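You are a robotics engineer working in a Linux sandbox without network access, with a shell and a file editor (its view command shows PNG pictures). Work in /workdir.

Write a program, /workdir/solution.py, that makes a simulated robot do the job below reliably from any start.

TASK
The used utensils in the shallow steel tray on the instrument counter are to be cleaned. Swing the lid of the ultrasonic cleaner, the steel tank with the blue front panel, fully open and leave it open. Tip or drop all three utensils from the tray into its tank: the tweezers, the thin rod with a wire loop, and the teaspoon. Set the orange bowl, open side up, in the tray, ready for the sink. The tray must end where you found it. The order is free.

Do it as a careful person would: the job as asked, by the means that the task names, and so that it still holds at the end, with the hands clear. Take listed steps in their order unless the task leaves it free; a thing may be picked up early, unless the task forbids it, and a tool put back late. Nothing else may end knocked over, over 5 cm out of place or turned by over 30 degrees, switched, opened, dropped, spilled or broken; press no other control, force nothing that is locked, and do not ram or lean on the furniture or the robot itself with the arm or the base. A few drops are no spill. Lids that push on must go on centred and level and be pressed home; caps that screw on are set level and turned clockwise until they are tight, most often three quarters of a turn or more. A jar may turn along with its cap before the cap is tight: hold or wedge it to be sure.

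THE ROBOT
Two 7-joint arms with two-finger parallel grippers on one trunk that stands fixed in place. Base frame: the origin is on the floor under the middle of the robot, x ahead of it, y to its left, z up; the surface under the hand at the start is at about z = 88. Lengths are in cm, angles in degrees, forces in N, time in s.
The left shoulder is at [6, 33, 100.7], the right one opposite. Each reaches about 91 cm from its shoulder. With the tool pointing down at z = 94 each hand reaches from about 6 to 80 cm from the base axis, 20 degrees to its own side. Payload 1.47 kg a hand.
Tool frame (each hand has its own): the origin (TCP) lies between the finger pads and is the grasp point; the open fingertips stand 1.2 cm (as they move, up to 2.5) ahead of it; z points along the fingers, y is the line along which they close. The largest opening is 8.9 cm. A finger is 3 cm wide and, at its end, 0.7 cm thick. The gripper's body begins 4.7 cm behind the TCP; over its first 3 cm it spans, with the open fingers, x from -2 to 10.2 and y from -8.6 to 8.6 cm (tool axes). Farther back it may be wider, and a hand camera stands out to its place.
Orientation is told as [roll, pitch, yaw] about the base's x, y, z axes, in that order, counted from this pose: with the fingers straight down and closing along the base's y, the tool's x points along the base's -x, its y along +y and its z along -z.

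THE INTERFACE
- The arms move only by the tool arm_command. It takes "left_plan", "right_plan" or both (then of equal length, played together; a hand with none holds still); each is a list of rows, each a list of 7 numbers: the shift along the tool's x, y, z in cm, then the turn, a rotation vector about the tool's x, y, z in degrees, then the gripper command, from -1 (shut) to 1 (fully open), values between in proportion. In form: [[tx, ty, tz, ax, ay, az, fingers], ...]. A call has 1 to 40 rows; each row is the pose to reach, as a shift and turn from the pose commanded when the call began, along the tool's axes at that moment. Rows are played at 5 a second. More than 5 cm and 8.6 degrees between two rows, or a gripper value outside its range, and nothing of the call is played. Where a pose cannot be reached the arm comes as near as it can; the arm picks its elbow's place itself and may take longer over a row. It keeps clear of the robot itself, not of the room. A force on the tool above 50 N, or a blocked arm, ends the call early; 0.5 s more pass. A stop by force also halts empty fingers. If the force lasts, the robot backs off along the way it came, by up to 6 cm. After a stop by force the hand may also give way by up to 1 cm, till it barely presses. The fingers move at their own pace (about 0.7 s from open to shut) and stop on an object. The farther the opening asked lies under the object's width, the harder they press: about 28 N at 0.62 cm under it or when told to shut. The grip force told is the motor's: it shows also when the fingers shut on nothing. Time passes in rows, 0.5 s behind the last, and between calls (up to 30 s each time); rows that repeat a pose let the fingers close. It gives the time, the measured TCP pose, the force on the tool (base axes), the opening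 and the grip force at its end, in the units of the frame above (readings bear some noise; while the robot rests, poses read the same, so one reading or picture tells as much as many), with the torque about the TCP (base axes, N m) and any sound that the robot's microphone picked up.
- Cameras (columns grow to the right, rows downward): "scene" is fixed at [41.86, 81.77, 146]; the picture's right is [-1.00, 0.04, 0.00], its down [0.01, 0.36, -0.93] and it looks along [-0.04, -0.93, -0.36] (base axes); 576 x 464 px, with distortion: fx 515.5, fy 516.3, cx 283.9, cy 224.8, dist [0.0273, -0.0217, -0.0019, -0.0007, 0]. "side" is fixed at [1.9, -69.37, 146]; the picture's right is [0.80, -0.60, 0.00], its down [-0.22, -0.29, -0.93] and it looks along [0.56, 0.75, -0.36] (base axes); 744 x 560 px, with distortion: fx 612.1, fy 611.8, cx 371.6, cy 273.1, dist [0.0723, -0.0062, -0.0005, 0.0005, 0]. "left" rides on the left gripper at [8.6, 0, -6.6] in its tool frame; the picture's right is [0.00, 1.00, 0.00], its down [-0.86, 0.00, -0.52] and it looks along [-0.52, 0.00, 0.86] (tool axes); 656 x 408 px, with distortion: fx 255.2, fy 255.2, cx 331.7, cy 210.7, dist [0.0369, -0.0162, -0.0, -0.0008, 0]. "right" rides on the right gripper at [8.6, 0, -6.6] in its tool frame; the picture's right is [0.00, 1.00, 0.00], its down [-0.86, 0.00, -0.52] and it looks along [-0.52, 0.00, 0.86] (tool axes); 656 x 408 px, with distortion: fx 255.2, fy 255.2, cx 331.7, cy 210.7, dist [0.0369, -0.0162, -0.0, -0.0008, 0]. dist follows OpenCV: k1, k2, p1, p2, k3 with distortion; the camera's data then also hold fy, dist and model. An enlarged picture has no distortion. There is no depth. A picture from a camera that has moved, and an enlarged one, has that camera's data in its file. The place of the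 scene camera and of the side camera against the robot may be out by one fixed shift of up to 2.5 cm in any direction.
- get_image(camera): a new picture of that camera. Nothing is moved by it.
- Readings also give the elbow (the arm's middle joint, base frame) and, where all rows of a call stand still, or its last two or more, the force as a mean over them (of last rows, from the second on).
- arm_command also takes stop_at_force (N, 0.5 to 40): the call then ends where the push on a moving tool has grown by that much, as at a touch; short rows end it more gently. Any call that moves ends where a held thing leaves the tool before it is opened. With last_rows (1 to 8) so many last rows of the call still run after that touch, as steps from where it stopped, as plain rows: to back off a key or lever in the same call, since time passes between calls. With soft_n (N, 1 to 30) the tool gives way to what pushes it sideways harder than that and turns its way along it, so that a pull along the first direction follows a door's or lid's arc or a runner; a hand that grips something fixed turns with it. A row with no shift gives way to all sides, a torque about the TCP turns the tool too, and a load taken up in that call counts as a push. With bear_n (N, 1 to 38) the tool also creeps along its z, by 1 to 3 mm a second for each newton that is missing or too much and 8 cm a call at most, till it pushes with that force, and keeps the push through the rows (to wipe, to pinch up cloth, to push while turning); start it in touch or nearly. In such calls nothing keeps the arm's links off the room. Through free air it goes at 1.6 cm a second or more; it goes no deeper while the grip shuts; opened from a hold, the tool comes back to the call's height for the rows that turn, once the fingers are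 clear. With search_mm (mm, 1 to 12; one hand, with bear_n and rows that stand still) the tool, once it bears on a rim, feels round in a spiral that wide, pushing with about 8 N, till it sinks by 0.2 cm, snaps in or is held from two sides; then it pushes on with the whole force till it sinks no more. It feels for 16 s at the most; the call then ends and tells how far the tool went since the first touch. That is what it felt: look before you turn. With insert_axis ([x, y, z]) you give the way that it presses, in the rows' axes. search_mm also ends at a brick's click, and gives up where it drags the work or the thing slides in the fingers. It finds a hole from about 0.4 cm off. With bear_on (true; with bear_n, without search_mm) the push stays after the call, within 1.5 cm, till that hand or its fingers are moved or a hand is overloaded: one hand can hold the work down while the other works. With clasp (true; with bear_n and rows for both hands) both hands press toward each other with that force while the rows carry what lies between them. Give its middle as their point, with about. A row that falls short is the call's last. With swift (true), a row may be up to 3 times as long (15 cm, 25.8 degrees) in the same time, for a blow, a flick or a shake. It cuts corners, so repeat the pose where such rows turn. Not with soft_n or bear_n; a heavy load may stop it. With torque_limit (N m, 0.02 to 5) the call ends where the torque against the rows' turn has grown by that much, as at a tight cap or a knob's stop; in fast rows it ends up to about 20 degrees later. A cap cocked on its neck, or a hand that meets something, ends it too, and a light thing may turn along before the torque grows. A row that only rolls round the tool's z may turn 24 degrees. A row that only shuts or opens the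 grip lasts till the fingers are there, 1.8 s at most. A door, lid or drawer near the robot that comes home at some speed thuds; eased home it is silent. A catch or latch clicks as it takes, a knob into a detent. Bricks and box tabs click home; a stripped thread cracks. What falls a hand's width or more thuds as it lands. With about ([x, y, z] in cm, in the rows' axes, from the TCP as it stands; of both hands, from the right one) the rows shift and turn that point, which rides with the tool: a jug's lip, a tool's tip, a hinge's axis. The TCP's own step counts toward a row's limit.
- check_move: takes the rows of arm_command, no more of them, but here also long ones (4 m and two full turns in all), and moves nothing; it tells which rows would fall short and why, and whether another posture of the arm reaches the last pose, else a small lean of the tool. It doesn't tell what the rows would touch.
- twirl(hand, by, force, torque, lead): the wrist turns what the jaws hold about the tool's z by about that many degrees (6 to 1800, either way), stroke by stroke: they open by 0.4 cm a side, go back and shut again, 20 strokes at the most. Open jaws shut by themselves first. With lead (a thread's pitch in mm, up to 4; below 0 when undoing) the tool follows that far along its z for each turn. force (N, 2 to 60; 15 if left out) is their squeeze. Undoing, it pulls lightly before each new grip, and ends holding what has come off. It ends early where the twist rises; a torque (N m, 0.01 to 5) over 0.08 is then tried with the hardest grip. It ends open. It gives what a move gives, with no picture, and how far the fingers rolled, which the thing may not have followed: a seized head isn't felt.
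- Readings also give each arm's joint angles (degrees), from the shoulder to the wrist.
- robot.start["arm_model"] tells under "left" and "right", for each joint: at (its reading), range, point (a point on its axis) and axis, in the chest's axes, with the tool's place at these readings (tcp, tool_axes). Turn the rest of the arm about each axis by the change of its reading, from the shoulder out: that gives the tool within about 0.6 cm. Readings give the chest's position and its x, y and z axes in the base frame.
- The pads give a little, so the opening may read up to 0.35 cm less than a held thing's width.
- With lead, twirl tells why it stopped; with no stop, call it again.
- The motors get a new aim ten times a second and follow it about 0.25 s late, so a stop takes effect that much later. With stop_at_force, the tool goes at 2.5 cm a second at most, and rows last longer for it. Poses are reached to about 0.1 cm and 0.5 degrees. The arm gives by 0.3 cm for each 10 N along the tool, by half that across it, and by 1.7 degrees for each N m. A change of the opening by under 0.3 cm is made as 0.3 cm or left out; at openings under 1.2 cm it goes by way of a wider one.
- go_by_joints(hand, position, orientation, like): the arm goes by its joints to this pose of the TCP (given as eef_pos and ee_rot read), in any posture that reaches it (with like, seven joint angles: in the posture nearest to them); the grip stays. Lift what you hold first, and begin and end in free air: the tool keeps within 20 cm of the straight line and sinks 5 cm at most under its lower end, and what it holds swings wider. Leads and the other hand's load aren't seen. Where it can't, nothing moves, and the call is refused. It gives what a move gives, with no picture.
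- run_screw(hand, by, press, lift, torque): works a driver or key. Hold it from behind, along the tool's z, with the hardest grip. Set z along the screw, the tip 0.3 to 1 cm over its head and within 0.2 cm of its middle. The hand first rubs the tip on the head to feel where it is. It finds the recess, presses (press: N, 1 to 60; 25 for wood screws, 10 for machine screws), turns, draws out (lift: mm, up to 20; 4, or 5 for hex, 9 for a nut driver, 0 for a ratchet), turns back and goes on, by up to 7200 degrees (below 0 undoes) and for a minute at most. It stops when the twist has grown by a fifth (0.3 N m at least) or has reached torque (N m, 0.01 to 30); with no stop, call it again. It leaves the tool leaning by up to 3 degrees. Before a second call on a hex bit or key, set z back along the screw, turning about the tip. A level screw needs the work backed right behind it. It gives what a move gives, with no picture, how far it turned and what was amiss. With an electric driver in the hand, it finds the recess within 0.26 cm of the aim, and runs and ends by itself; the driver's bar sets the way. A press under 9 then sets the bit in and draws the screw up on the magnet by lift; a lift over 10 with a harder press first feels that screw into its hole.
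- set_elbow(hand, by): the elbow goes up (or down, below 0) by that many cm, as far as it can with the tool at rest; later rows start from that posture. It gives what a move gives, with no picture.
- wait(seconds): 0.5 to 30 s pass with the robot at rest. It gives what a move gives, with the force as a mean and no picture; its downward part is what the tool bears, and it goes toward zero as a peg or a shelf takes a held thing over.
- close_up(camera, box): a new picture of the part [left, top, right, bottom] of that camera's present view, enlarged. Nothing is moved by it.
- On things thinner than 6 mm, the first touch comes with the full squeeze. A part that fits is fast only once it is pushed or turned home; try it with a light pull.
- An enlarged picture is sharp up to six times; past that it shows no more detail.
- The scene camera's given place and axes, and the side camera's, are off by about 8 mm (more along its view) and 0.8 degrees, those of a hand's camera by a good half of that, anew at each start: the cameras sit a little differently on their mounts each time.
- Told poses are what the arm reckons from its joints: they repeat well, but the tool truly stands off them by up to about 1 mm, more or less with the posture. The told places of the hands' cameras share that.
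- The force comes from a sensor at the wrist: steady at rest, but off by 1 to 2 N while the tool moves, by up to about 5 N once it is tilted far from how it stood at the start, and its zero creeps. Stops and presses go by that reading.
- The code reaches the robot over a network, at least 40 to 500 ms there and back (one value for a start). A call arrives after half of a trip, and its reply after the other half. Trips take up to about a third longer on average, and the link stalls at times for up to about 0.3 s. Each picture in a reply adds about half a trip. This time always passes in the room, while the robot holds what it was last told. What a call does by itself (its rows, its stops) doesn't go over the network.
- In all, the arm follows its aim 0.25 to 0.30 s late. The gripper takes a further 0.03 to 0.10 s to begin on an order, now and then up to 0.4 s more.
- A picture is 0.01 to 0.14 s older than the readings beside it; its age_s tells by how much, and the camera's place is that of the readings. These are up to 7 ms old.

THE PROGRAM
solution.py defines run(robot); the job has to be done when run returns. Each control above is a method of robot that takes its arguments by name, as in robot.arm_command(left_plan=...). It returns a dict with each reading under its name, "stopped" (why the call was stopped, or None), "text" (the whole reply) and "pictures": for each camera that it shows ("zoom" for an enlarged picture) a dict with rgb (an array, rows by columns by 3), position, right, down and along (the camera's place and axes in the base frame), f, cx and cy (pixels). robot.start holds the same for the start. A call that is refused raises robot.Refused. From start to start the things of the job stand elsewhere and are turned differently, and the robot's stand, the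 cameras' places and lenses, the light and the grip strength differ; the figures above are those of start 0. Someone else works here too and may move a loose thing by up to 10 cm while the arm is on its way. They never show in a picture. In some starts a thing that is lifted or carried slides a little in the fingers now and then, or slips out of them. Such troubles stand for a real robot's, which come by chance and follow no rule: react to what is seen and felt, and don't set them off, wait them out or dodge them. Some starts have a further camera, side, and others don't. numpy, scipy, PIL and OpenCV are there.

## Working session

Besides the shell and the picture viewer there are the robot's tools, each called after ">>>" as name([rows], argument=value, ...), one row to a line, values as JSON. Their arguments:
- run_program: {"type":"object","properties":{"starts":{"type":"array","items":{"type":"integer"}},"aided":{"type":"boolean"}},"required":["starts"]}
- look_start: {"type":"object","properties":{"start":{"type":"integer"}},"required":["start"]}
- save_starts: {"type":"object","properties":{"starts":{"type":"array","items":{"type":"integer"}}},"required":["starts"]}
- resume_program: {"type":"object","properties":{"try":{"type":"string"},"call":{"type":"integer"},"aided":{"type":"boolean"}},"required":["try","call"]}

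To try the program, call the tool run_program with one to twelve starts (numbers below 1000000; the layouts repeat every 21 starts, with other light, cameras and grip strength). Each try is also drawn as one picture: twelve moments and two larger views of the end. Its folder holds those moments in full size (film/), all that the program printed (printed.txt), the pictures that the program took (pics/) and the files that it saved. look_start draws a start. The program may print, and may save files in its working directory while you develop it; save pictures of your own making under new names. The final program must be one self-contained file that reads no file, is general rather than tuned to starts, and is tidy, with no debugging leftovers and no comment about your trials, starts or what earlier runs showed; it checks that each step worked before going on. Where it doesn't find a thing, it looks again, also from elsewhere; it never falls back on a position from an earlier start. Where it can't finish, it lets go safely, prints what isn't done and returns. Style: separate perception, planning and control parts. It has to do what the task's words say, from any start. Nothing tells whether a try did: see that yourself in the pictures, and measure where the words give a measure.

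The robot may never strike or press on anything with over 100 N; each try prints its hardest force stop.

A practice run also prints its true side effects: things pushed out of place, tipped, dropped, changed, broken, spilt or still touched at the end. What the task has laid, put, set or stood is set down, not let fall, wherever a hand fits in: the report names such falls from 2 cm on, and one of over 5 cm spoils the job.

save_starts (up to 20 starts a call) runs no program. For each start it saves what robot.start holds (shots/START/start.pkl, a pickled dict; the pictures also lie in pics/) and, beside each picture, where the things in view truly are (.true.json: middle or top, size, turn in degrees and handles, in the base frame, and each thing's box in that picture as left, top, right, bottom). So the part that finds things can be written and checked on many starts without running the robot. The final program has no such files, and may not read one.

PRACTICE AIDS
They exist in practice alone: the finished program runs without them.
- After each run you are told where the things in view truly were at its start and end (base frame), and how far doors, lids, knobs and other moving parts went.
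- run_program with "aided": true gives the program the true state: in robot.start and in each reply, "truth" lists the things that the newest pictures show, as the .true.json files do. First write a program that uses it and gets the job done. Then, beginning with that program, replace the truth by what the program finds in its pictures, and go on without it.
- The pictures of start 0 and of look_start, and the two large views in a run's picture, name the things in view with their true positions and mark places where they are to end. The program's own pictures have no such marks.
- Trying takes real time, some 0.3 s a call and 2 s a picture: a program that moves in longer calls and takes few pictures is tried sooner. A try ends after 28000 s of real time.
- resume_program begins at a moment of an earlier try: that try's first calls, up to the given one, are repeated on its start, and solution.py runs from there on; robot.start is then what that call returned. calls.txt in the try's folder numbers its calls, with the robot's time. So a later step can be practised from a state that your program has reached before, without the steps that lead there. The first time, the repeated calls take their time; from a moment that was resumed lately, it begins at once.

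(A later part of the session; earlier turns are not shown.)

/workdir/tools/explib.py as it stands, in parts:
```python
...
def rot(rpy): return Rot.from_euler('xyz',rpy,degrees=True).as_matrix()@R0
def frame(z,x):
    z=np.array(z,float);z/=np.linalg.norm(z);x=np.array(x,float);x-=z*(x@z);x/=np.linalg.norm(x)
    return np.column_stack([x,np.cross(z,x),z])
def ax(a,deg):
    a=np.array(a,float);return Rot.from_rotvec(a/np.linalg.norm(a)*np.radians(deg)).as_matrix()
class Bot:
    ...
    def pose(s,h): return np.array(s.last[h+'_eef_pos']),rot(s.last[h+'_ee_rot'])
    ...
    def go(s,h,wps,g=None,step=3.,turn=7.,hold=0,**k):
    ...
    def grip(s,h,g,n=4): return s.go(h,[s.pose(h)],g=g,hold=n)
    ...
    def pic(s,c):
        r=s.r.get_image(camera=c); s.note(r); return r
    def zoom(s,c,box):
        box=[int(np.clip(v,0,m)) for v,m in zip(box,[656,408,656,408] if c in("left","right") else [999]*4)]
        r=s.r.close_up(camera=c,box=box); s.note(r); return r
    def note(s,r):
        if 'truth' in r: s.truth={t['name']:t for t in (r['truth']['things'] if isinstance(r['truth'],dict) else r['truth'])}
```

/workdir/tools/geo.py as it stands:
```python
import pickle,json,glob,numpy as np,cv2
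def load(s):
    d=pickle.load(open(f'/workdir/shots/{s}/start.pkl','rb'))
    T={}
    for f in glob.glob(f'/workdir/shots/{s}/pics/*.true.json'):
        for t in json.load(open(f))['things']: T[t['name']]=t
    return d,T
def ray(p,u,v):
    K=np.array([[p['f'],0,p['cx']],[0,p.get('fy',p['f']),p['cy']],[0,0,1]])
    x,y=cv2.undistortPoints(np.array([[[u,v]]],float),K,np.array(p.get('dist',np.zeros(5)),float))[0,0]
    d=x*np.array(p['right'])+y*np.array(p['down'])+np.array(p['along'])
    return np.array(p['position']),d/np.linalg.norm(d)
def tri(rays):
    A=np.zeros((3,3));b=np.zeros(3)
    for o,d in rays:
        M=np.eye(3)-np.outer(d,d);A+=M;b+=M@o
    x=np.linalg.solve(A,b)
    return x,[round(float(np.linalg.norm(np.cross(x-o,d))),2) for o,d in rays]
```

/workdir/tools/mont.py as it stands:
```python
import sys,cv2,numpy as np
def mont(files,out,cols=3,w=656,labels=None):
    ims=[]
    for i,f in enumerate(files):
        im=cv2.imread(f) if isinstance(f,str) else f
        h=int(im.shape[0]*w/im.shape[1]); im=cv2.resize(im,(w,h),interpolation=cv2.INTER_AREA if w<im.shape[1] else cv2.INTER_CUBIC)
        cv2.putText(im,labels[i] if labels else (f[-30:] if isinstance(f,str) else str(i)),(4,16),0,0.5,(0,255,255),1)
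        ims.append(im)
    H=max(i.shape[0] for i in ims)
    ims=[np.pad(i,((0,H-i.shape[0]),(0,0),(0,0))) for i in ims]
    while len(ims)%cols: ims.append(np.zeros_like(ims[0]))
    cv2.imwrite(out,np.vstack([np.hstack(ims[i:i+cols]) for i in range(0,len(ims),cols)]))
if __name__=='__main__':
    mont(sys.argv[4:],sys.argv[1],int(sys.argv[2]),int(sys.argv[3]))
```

>>> run_program(starts=[0], aided=true)

```text
start 0: the program ran to its end; ended at 19 s after 17 calls; force stops 0; side effects: none; picture: runs/006_start0/film.png
truly, at the start (base frame, cm): ultrasonic cleaner lid middle [57.9, -5.0, 106.5], turned to -0.0 degrees (shut 0.0, open 100.0); used tweezers middle [36.5, -5.0, 88.8], turned 93.0 degrees; ultrasonic cleaner middle [58.0, -5.0, 97.0], turned -90.0 degrees; used extractor middle [31.5, -5.0, 88.7], turned 93.0 degrees; teaspoon middle [29.5, -5.0, 89.1], turned 90.0 degrees; orange mask bowl middle [38.6, 15.1, 90.6], turned -147.0 degrees; used instrument tray middle [34.0, -5.0, 89.2], turned 90.0 degrees; ultrasonic cleaner minutes dial middle [48.7, 3.0, 93.0], turned to 0.0 degrees (shut 0.0, open 120.0); ultrasonic cleaner start button middle [49.6, -14.0, 93.0], slid to -0.0 (shut 0.0, open 0.2)
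truly, at the end (base frame, cm): ultrasonic cleaner lid middle [57.9, -5.0, 106.5], turned to -0.0 degrees (shut 0.0, open 100.0); used tweezers middle [36.5, -5.0, 88.8], turned 93.0 degrees; ultrasonic cleaner middle [58.0, -5.0, 97.0], turned -90.0 degrees; used extractor middle [31.5, -5.0, 88.7], turned 93.0 degrees; teaspoon middle [29.5, -5.0, 89.1], turned 90.0 degrees; orange mask bowl middle [38.6, 15.1, 90.6], turned -147.0 degrees; used instrument tray middle [34.0, -5.0, 89.2], turned 90.0 degrees; ultrasonic cleaner start button middle [49.6, -14.0, 93.0], slid to -0.0 (shut 0.0, open 0.2); ultrasonic cleaner plug middle [83.8, -5.0, 104.0], turned -90.0 degrees; ultrasonic cleaner minutes dial middle [48.7, 3.0, 93.0], turned to 0.0 degrees (shut 0.0, open 120.0); ultrasonic cleaner cord middle [77.4, -4.8, 91.3]; sponge middle [75.0, -22.0, 89.6]; measuring jug middle [64.6, 20.6, 95.5], turned -170.0 degrees; tweezers pouch middle [41.0, 39.0, 88.5], turned -90.0 degrees
truly, parts that move: ultrasonic cleaner lid turns from 0 (shut) to 100 (open) degrees: -0 at the start, -0 to -0 on the way, -0 at the end; ultrasonic cleaner minutes dial turns from 0 (shut) to 120 (open) degrees: 0 at the start, 0 to 0 on the way, 0 at the end; ultrasonic cleaner start button slides from 0 (shut) to 2 (open) mm: -0 at the start, -0 to -0 on the way, -0 at the end; tap spout turns from 0 (shut) to 60 (open) degrees: 0 at the start, 0 to 0 on the way, 0 at the end; hot tap turns from 0 (shut) to 85 (open) degrees: 0 at the start, 0 to 0 on the way, 0 at the end
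t 2.4 left [19.99, 35.0, 124.96] [-0.1, 0.0, 0.1] [0.0, 0.3, -0.2] [-0.05, 0.0, 0.0] 8.88 0.0 [41.9, -51.6, -12.6, 103.1, -12.3, 127.0, -153.5] None [] []
t 4.4 right [34.94, -29.96, 120.03] [0.0, 0.1, 0.1] [0.1, 0.1, -0.1] [-0.02, 0.0, 0.0] 8.88 0.0 [46.8, -33.8, -23.4, 104.6, -13.3, 106.6, -156.9] None [] []
t 6.6 right [42.09, -30.01, 119.99] [0.1, -40.2, 30.0] [0.2, 0.2, -0.2] [-0.01, -0.01, -0.01] 8.88 0.0 [71.2, -71.0, -33.5, 129.3, -43.6, 74.6, -167.3] None [] []
t 8.4 right [56.59, -29.59, 110.48] [-0.5, -59.9, 40.3] [-0.1, 0.0, 0.2] [-0.01, 0.0, 0.01] 8.88 0.1 [89.0, -92.5, -63.2, 132.4, -77.6, 51.5, -175.3] None [] []
t 11.7 right [38.13, -20.1, 118.0] [0.2, -49.8, -0.1] [0.1, 0.2, 0.1] [-0.02, 0.0, -0.02] 8.88 0.1 [76.8, -61.7, -17.3, 141.4, -60.9, 77.9, -112.7] None [] []
t 13.1 right [45.99, -17.48, 110.44] [-0.3, -59.7, 0.3] [0.1, 0.0, 0.0] [0.0, -0.01, 0.0] 8.88 0.1 [75.1, -51.8, -32.4, 149.8, -86.9, 57.6, -95.6] None [] []
t 16.4 right [37.96, -5.02, 119.95] [-0.1, -10.5, -0.1] [0.0, -0.1, 0.0] [0.02, 0.0, 0.01] 8.88 0.1 [97.6, -17.2, -40.5, 92.8, -20.1, 94.4, -124.6] None [] []
t 18.8 right [58.01, -10.13, 118.09] [0.0, 0.2, 0.3] [0.2, -0.4, -0.4] [0.05, 0.02, 0.0] 8.88 0.1 [34.1, 42.3, -45.6, 22.2, 34.0, 120.6, -164.5] None [] []
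```

```bash
cd /workdir; R=runs/006_start0/pics; ls $R; python3 tools/mont.py v/m1.png 3 656 $(ls $R/*.png | grep -v 000_)
```

```text
000_left.json
000_left.png
000_right.json
000_right.png
000_scene.json
000_scene.png
000_side.json
000_side.png
006_right.json
006_right.png
007_zoom.json
007_zoom.png
008_zoom.json
008_zoom.png
012_right.json
012_right.png
013_zoom.json
013_zoom.png
014_zoom.json
014_zoom.png
018_right.json
018_right.png
019_zoom.json
019_zoom.png
020_zoom.json
020_zoom.png
```

View /workdir/v/m1.png

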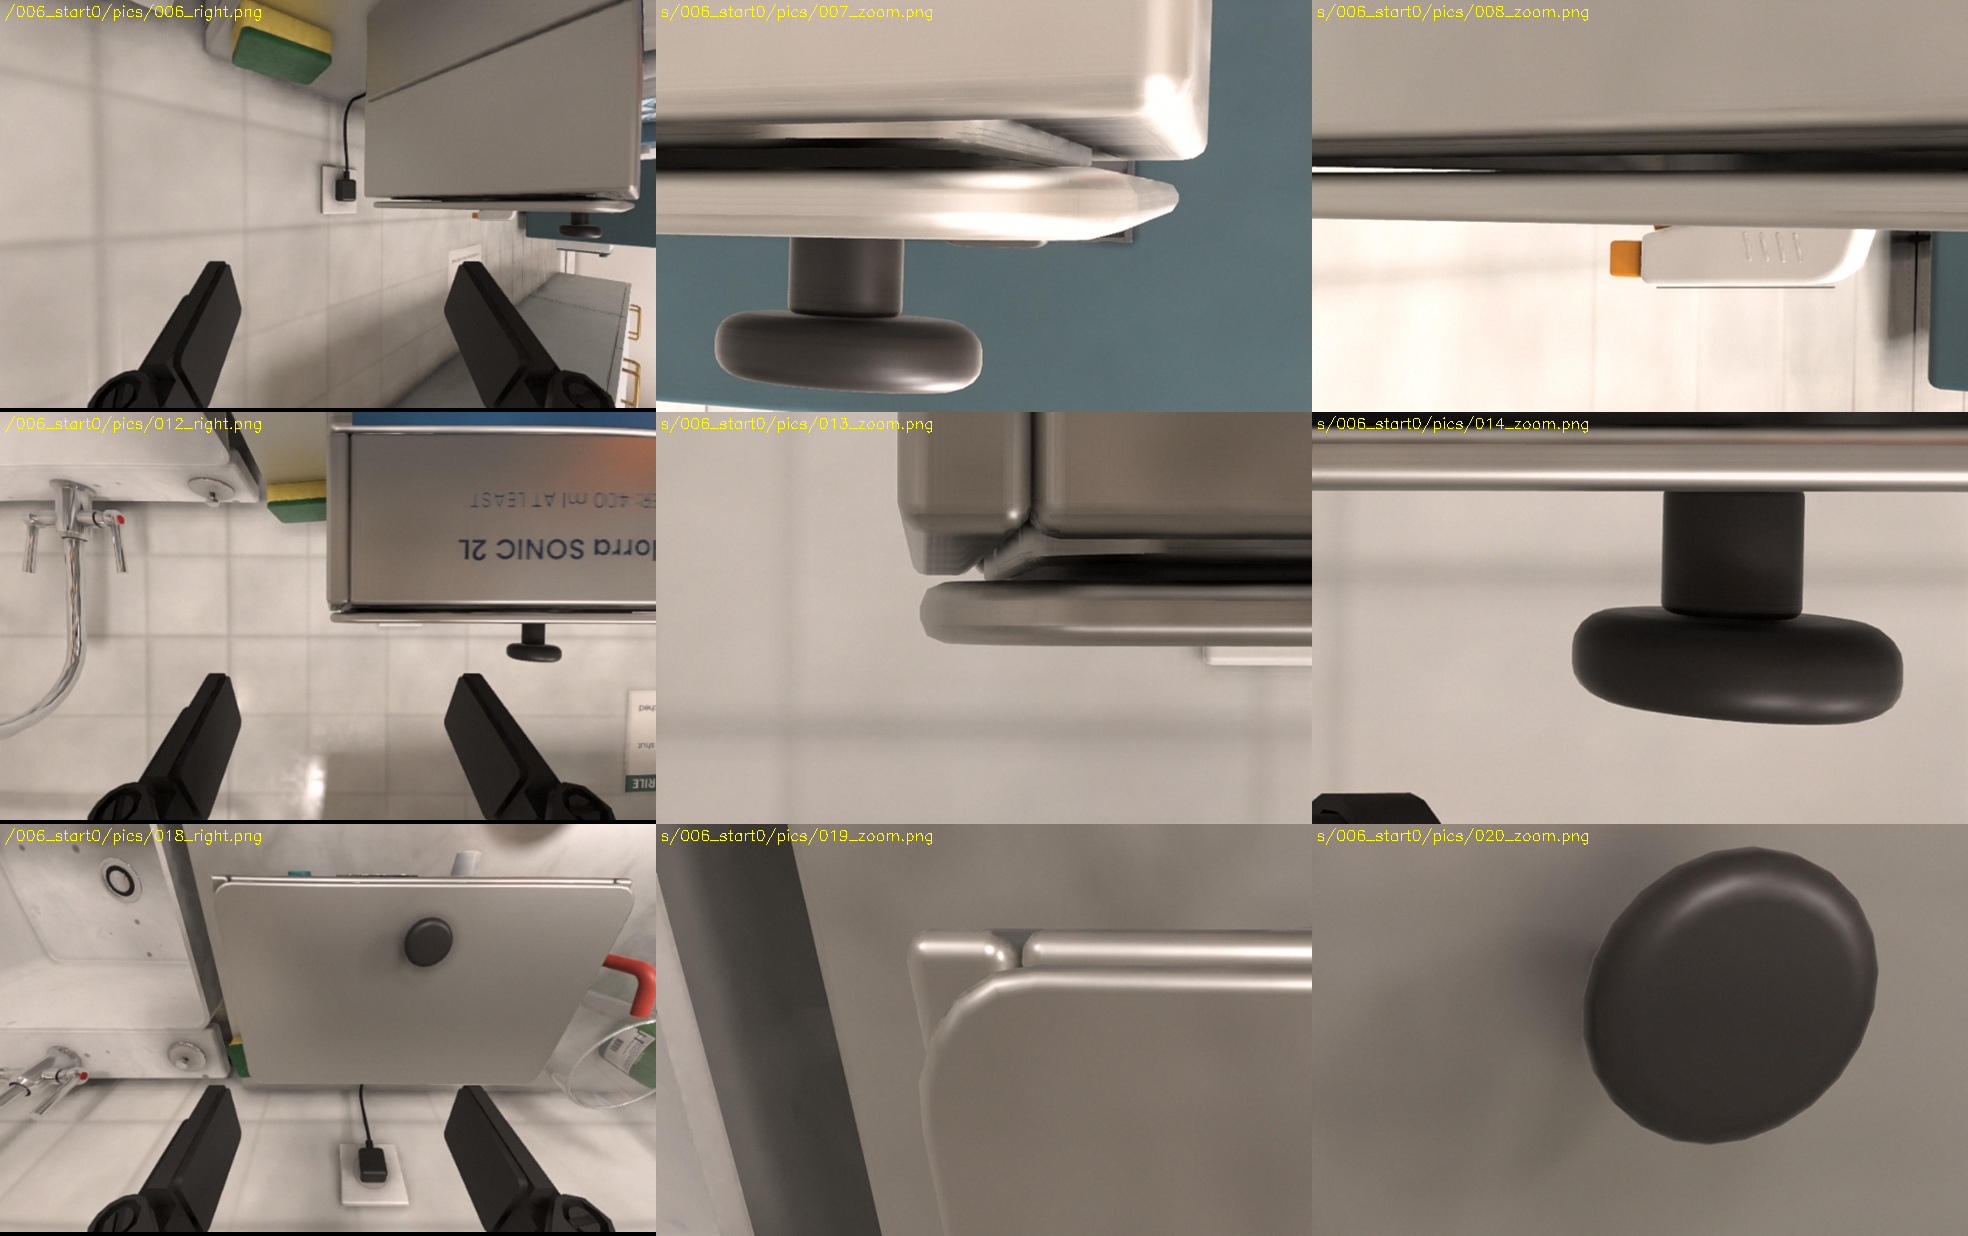

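```bash
cd /workdir; cat > solution.py <<'E'
import sys;sys.path.insert(0,'/workdir/tools')
from explib import *
def proj(p,X):
    d=np.array(X)-p['position'];z=d@p['along'];return p['cx']+p['f']*(d@p['right'])/z,p['cy']+p['f']*(d@p['down'])/z
def run(robot):
    b=Bot(robot);b.note(robot.start)
    h='left';p=robot.start['pictures']['scene']
    X=p['position']+55*p['along']
    def shot(c,w):
        u,v=proj(p,c);b.zoom('scene',[int(u-w),max(0,int(v-w*.8)),int(u+w),int(v+w*.8)]);print('SHOT',b.pose(h))
    X=X+4*p['down']
    R=frame(p['down'],p['right'])
    b.go(h,[(X,R)]);shot(X-12*R[:,2],200);shot(X-3*R[:,2],75)
    b.grip(h,0);shot(X-1*R[:,2],48)
    R=R@ax([0,0,1],-90)
    b.go(h,[(X,R)]);shot(X-12*R[:,2],200);shot(X-1*R[:,2],48)
    for g in(1.5,3,5,8.9):
        b.grip(h,g);shot(X-3*R[:,2],90);b.pic('left')
    b.grip(h,1.5);shot(X-1*R[:,2],48)
E
python3 - <<'E'
import sys;sys.path.insert(0,'tools')
from geo import *
from explib import rot
from scipy.spatial.transform import Rotation as Rot
for s in range(12):
    d,T=load(s)
    for h in('left','right'):
        p=d['pictures'][h];R=rot(d[h+'_ee_rot'])
        print(s,h,(R.T@(p['position']-d[h+'_eef_pos'])).round(2),(R.T@p['along']).round(3),(R.T@p['right']).round(3),p['f'],p['cx'],p['cy'],p['dist'])
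E
```

```text
0 left [ 8.59 -0.04 -6.69] [-0.517  0.001  0.856] [-0.001  1.    -0.002] 255.2 331.7 210.7 [ 0.0369 -0.0162 -0.     -0.0008  0.    ]
0 right [ 8.65 -0.03 -6.61] [-0.517  0.     0.856] [ 0.001  1.    -0.   ] 255.2 331.7 210.7 [ 0.0369 -0.0162 -0.     -0.0008  0.    ]
1 left [ 8.57 -0.04 -6.71] [-0.517 -0.     0.856] [-0.001  1.    -0.   ] 255.2 331.7 210.7 [ 0.0369 -0.0162 -0.     -0.0008  0.    ]
1 right [ 8.63 -0.01 -6.59] [-0.517 -0.     0.856] [-0.001  1.    -0.   ] 255.2 331.7 210.7 [ 0.0369 -0.0162 -0.     -0.0008  0.    ]
2 left [ 8.6  -0.03 -6.67] [-0.517 -0.001  0.856] [-0.001  1.     0.   ] 255.2 331.7 210.7 [ 0.0369 -0.0162 -0.     -0.0008  0.    ]
2 right [ 8.63 -0.01 -6.58] [-0.517  0.     0.856] [-0.001  1.    -0.001] 255.2 331.7 210.7 [ 0.0369 -0.0162 -0.     -0.0008  0.    ]
3 left [ 8.61 -0.04 -6.69] [-0.518 -0.001  0.855] [-0.001  1.     0.   ] 255.2 331.7 210.7 [ 0.0369 -0.0162 -0.     -0.0008  0.    ]
3 right [ 8.64 -0.04 -6.59] [-0.519  0.     0.855] [-0.001  1.    -0.001] 255.2 331.7 210.7 [ 0.0369 -0.0162 -0.     -0.0008  0.    ]
4 left [ 8.59 -0.01 -6.71] [-0.518 -0.001  0.855] [-0.     1.     0.001] 255.2 331.7 210.7 [ 0.0369 -0.0162 -0.     -0.0008  0.    ]
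4 right [ 8.63 -0.04 -6.58] [-0.518  0.001  0.855] [ 0.001  1.    -0.   ] 255.2 331.7 210.7 [ 0.0369 -0.0162 -0.     -0.0008  0.    ]
5 left [ 8.61 -0.03 -6.69] [-0.517  0.     0.856] [-0.  1. -0.] 255.2 331.7 210.7 [ 0.0369 -0.0162 -0.     -0.0008  0.    ]
5 right [ 8.66 -0.06 -6.61] [-0.517 -0.001  0.856] [0.    1.    0.001] 255.2 331.7 210.7 [ 0.0369 -0.0162 -0.     -0.0008  0.    ]
6 left [ 8.62 -0.04 -6.69] [-0.517  0.001  0.856] [ 0.001  1.    -0.   ] 255.2 331.7 210.7 [ 0.0369 -0.0162 -0.     -0.0008  0.    ]
6 right [ 8.65 -0.03 -6.6 ] [-0.517  0.001  0.856] [ 0.     1.    -0.001] 255.2 331.7 210.7 [ 0.0369 -0.0162 -0.     -0.0008  0.    ]
7 left [ 8.57 -0.03 -6.69] [-0.517 -0.     0.856] [-0.001  1.    -0.   ] 255.2 331.7 210.7 [ 0.0369 -0.0162 -0.     -0.0008  0.    ]
7 right [ 8.67  0.   -6.59] [-0.517 -0.001  0.856] [-0.  1.  0.] 255.2 331.7 210.7 [ 0.0369 -0.0162 -0.     -0.0008  0.    ]
8 left [ 8.58 -0.02 -6.74] [-0.519 -0.001  0.855] [-0.001  1.     0.   ] 255.2 331.7 210.7 [ 0.0369 -0.0162 -0.     -0.0008  0.    ]
8 right [ 8.65 -0.01 -6.6 ] [-0.518 -0.001  0.855] [-0.  1.  0.] 255.2 331.7 210.7 [ 0.0369 -0.0162 -0.     -0.0008  0.    ]
9 left [ 8.51 -0.07 -6.51] [-0.517  0.     0.856] [0.001 1.    0.   ] 255.2 331.7 210.7 [ 0.0369 -0.0162 -0.     -0.0008  0.    ]
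9 right [ 8.64 -0.04 -6.59] [-0.516  0.001  0.857] [ 0.001  1.    -0.001] 255.2 331.7 210.7 [ 0.0369 -0.0162 -0.     -0.0008  0.    ]
10 left [ 8.59 -0.02 -6.7 ] [-0.517  0.     0.856] [-0.     1.    -0.001] 255.2 331.7 210.7 [ 0.0369 -0.0162 -0.     -0.0008  0.    ]
10 right [ 8.65 -0.02 -6.59] [-0.517 -0.     0.856] [-0.  1.  0.] 255.2 331.7 210.7 [ 0.0369 -0.0162 -0.     -0.0008  0.    ]
11 left [ 8.63 -0.02 -6.7 ] [-0.516 -0.001  0.856] [0.    1.    0.001] 255.2 331.7 210.7 [ 0.0369 -0.0162 -0.     -0.0008  0.    ]
11 right [ 8.64 -0.03 -6.59] [-0.517 -0.001  0.856] [-0.     1.     0.001] 255.2 331.7 210.7 [ 0.0369 -0.0162 -0.     -0.0008  0.    ]
```

>>> run_program(starts=[0])

```text
start 0: the program ran to its end; ended at 19 s after 22 calls; force stops 0; side effects: none; picture: runs/007_start0/film.png
truly, at the start (base frame, cm): ultrasonic cleaner lid middle [57.9, -5.0, 106.5], turned to -0.0 degrees (shut 0.0, open 100.0); used tweezers middle [36.5, -5.0, 88.8], turned 93.0 degrees; ultrasonic cleaner middle [58.0, -5.0, 97.0], turned -90.0 degrees; used extractor middle [31.5, -5.0, 88.7], turned 93.0 degrees; teaspoon middle [29.5, -5.0, 89.1], turned 90.0 degrees; orange mask bowl middle [38.6, 15.1, 90.6], turned -147.0 degrees; used instrument tray middle [34.0, -5.0, 89.2], turned 90.0 degrees; ultrasonic cleaner minutes dial middle [48.7, 3.0, 93.0], turned to 0.0 degrees (shut 0.0, open 120.0); ultrasonic cleaner start button middle [49.6, -14.0, 93.0], slid to -0.0 (shut 0.0, open 0.2)
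truly, at the end (base frame, cm): ultrasonic cleaner lid middle [57.9, -5.0, 106.5], turned to -0.0 degrees (shut 0.0, open 100.0); used tweezers middle [36.5, -5.0, 88.8], turned 93.0 degrees; ultrasonic cleaner middle [58.0, -5.0, 97.0], turned -90.0 degrees; used extractor middle [31.5, -5.0, 88.7], turned 93.0 degrees; teaspoon middle [29.5, -5.0, 89.1], turned 90.0 degrees; orange mask bowl middle [38.6, 15.1, 90.6], turned -147.0 degrees; used instrument tray middle [34.0, -5.0, 89.2], turned 90.0 degrees; tweezers pouch middle [41.0, 39.0, 88.5], turned -90.0 degrees; extractor pouch middle [41.0, 50.0, 88.5], turned -86.0 degrees; measuring jug middle [64.6, 20.6, 95.5], turned -170.0 degrees; pouch sealer seconds dial middle [49.5, 57.3, 93.8], turned to 0.0 degrees (shut 0.0, open 120.0); disinfectant spray trigger middle [76.1, 37.0, 106.0], turned to -0.0 degrees (shut 0.0, open 20.0); disinfectant spray middle [73.0, 37.0, 99.2], turned -180.0 degrees; ultrasonic cleaner minutes dial middle [48.7, 3.0, 93.0], turned to 0.0 degrees (shut 0.0, open 120.0); ultrasonic cleaner start button middle [49.6, -14.0, 93.0], slid to -0.0 (shut 0.0, open 0.2)
truly, parts that move: ultrasonic cleaner lid turns from 0 (shut) to 100 (open) degrees: -0 at the start, -0 to -0 on the way, -0 at the end; ultrasonic cleaner minutes dial turns from 0 (shut) to 120 (open) degrees: 0 at the start, 0 to 0 on the way, 0 at the end; ultrasonic cleaner start button slides from 0 (shut) to 2 (open) mm: -0 at the start, -0 to -0 on the way, -0 at the end; pouch sealer seconds dial turns from 0 (shut) to 120 (open) degrees: 0 at the start, 0 to 0 on the way, 0 at the end; disinfectant spray trigger turns from 0 (shut) to 20 (open) degrees: -0 at the start, -0 to -0 on the way, -0 at the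 end
1] 0.0 19.6 [37.3, -18.6, -13.8, 93.5, -25.7, 110.9, -165.7] None [] []
SHOT (array([ 39.82,  31.93, 122.48]), array([[-0.99926139,  0.03515918,  0.01550799],
       [ 0.03838775,  0.93166083,  0.36129556],
       [-0.00174533,  0.36162402, -0.93232238]]))
t 8.0 left [39.86, 31.94, 122.42] [-0.1, -21.2, 87.6] [0.2, -0.1, -0.1] [0.01, 0.03, 0.01] 0.0 19.0 [23.5, -18.0, -4.0, 94.1, -22.7, 109.0, -79.1] None [] []
SHOT (array([ 39.86,  31.94, 122.42]), array([[-0.03904167, -0.99909488,  0.01688704],
       [-0.93150599,  0.04250619,  0.36123373],
       [-0.36162457, -0.00162721, -0.93232238]]))
SHOT (array([ 39.86,  31.94, 122.42]), array([[-0.03904167, -0.99909488,  0.01688704],
       [-0.93150599,  0.04250619,  0.36123373],
       [-0.36162457, -0.00162721, -0.93232238]]))
t 10.0 left [39.86, 31.94, 122.42] [-0.1, -21.2, 87.5] [0.1, 0.0, 0.0] [-0.02, 0.01, 0.01] 1.47 0.0 [23.5, -18.0, -4.0, 94.1, -22.7, 108.9, -79.2] None [] []
SHOT (array([ 39.86,  31.94, 122.42]), array([[-0.04066739, -0.99901917,  0.01751749],
       [-0.93143644,  0.04424987,  0.3612037 ],
       [-0.36162457, -0.00162721, -0.93232238]]))
t 12.0 left [39.86, 31.93, 122.42] [-0.1, -21.2, 87.5] [0.1, 0.0, -0.2] [-0.01, 0.01, 0.0] 3.0 0.1 [23.5, -18.0, -4.0, 94.1, -22.7, 108.9, -79.2] None [] []
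SHOT (array([ 39.86,  31.93, 122.42]), array([[-0.04066739, -0.99901917,  0.01751749],
       [-0.93143644,  0.04424987,  0.3612037 ],
       [-0.36162457, -0.00162721, -0.93232238]]))
t 14.0 left [39.86, 31.94, 122.42] [-0.1, -21.2, 87.5] [0.1, 0.1, -0.1] [-0.01, 0.02, 0.01] 5.0 0.1 [23.5, -18.0, -4.0, 94.1, -22.7, 108.9, -79.2] None [] []
SHOT (array([ 39.86,  31.94, 122.42]), array([[-0.04066739, -0.99901917,  0.01751749],
       [-0.93143644,  0.04424987,  0.3612037 ],
       [-0.36162457, -0.00162721, -0.93232238]]))
t 16.2 left [39.86, 31.94, 122.42] [-0.1, -21.2, 87.5] [0.1, 0.0, -0.3] [0.01, 0.01, 0.01] 8.88 0.1 [23.5, -18.0, -4.0, 94.1, -22.7, 108.9, -79.2] None [] []
SHOT (array([ 39.86,  31.94, 122.42]), array([[-0.04066739, -0.99901917,  0.01751749],
       [-0.93143644,  0.04424987,  0.3612037 ],
       [-0.36162457, -0.00162721, -0.93232238]]))
t 18.6 left [39.86, 31.94, 122.42] [-0.1, -21.2, 87.5] [0.2, -0.1, -0.2] [0.01, 0.03, 0.01] 1.47 0.0 [23.5, -18.0, -4.0, 94.1, -22.7, 108.9, -79.2] None [] []
SHOT (array([ 39.86,  31.94, 122.42]), array([[-0.04066739, -0.99901917,  0.01751749],
       [-0.93143644,  0.04424987,  0.3612037 ],
       [-0.36162457, -0.00162721, -0.93232238]]))
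```

```bash
cd /workdir; R=runs/007_start0/pics; ls $R | grep png; python3 tools/mont.py v/m1.png 4 490 $(ls $R/*zoom.png | grep -v 000_)
```

```text
000_left.png
000_right.png
000_scene.png
000_side.png
002_zoom.png
003_zoom.png
005_zoom.png
008_zoom.png
009_zoom.png
011_zoom.png
012_left.png
014_zoom.png
015_left.png
018_zoom.png
019_left.png
021_zoom.png
022_left.png
024_zoom.png
```

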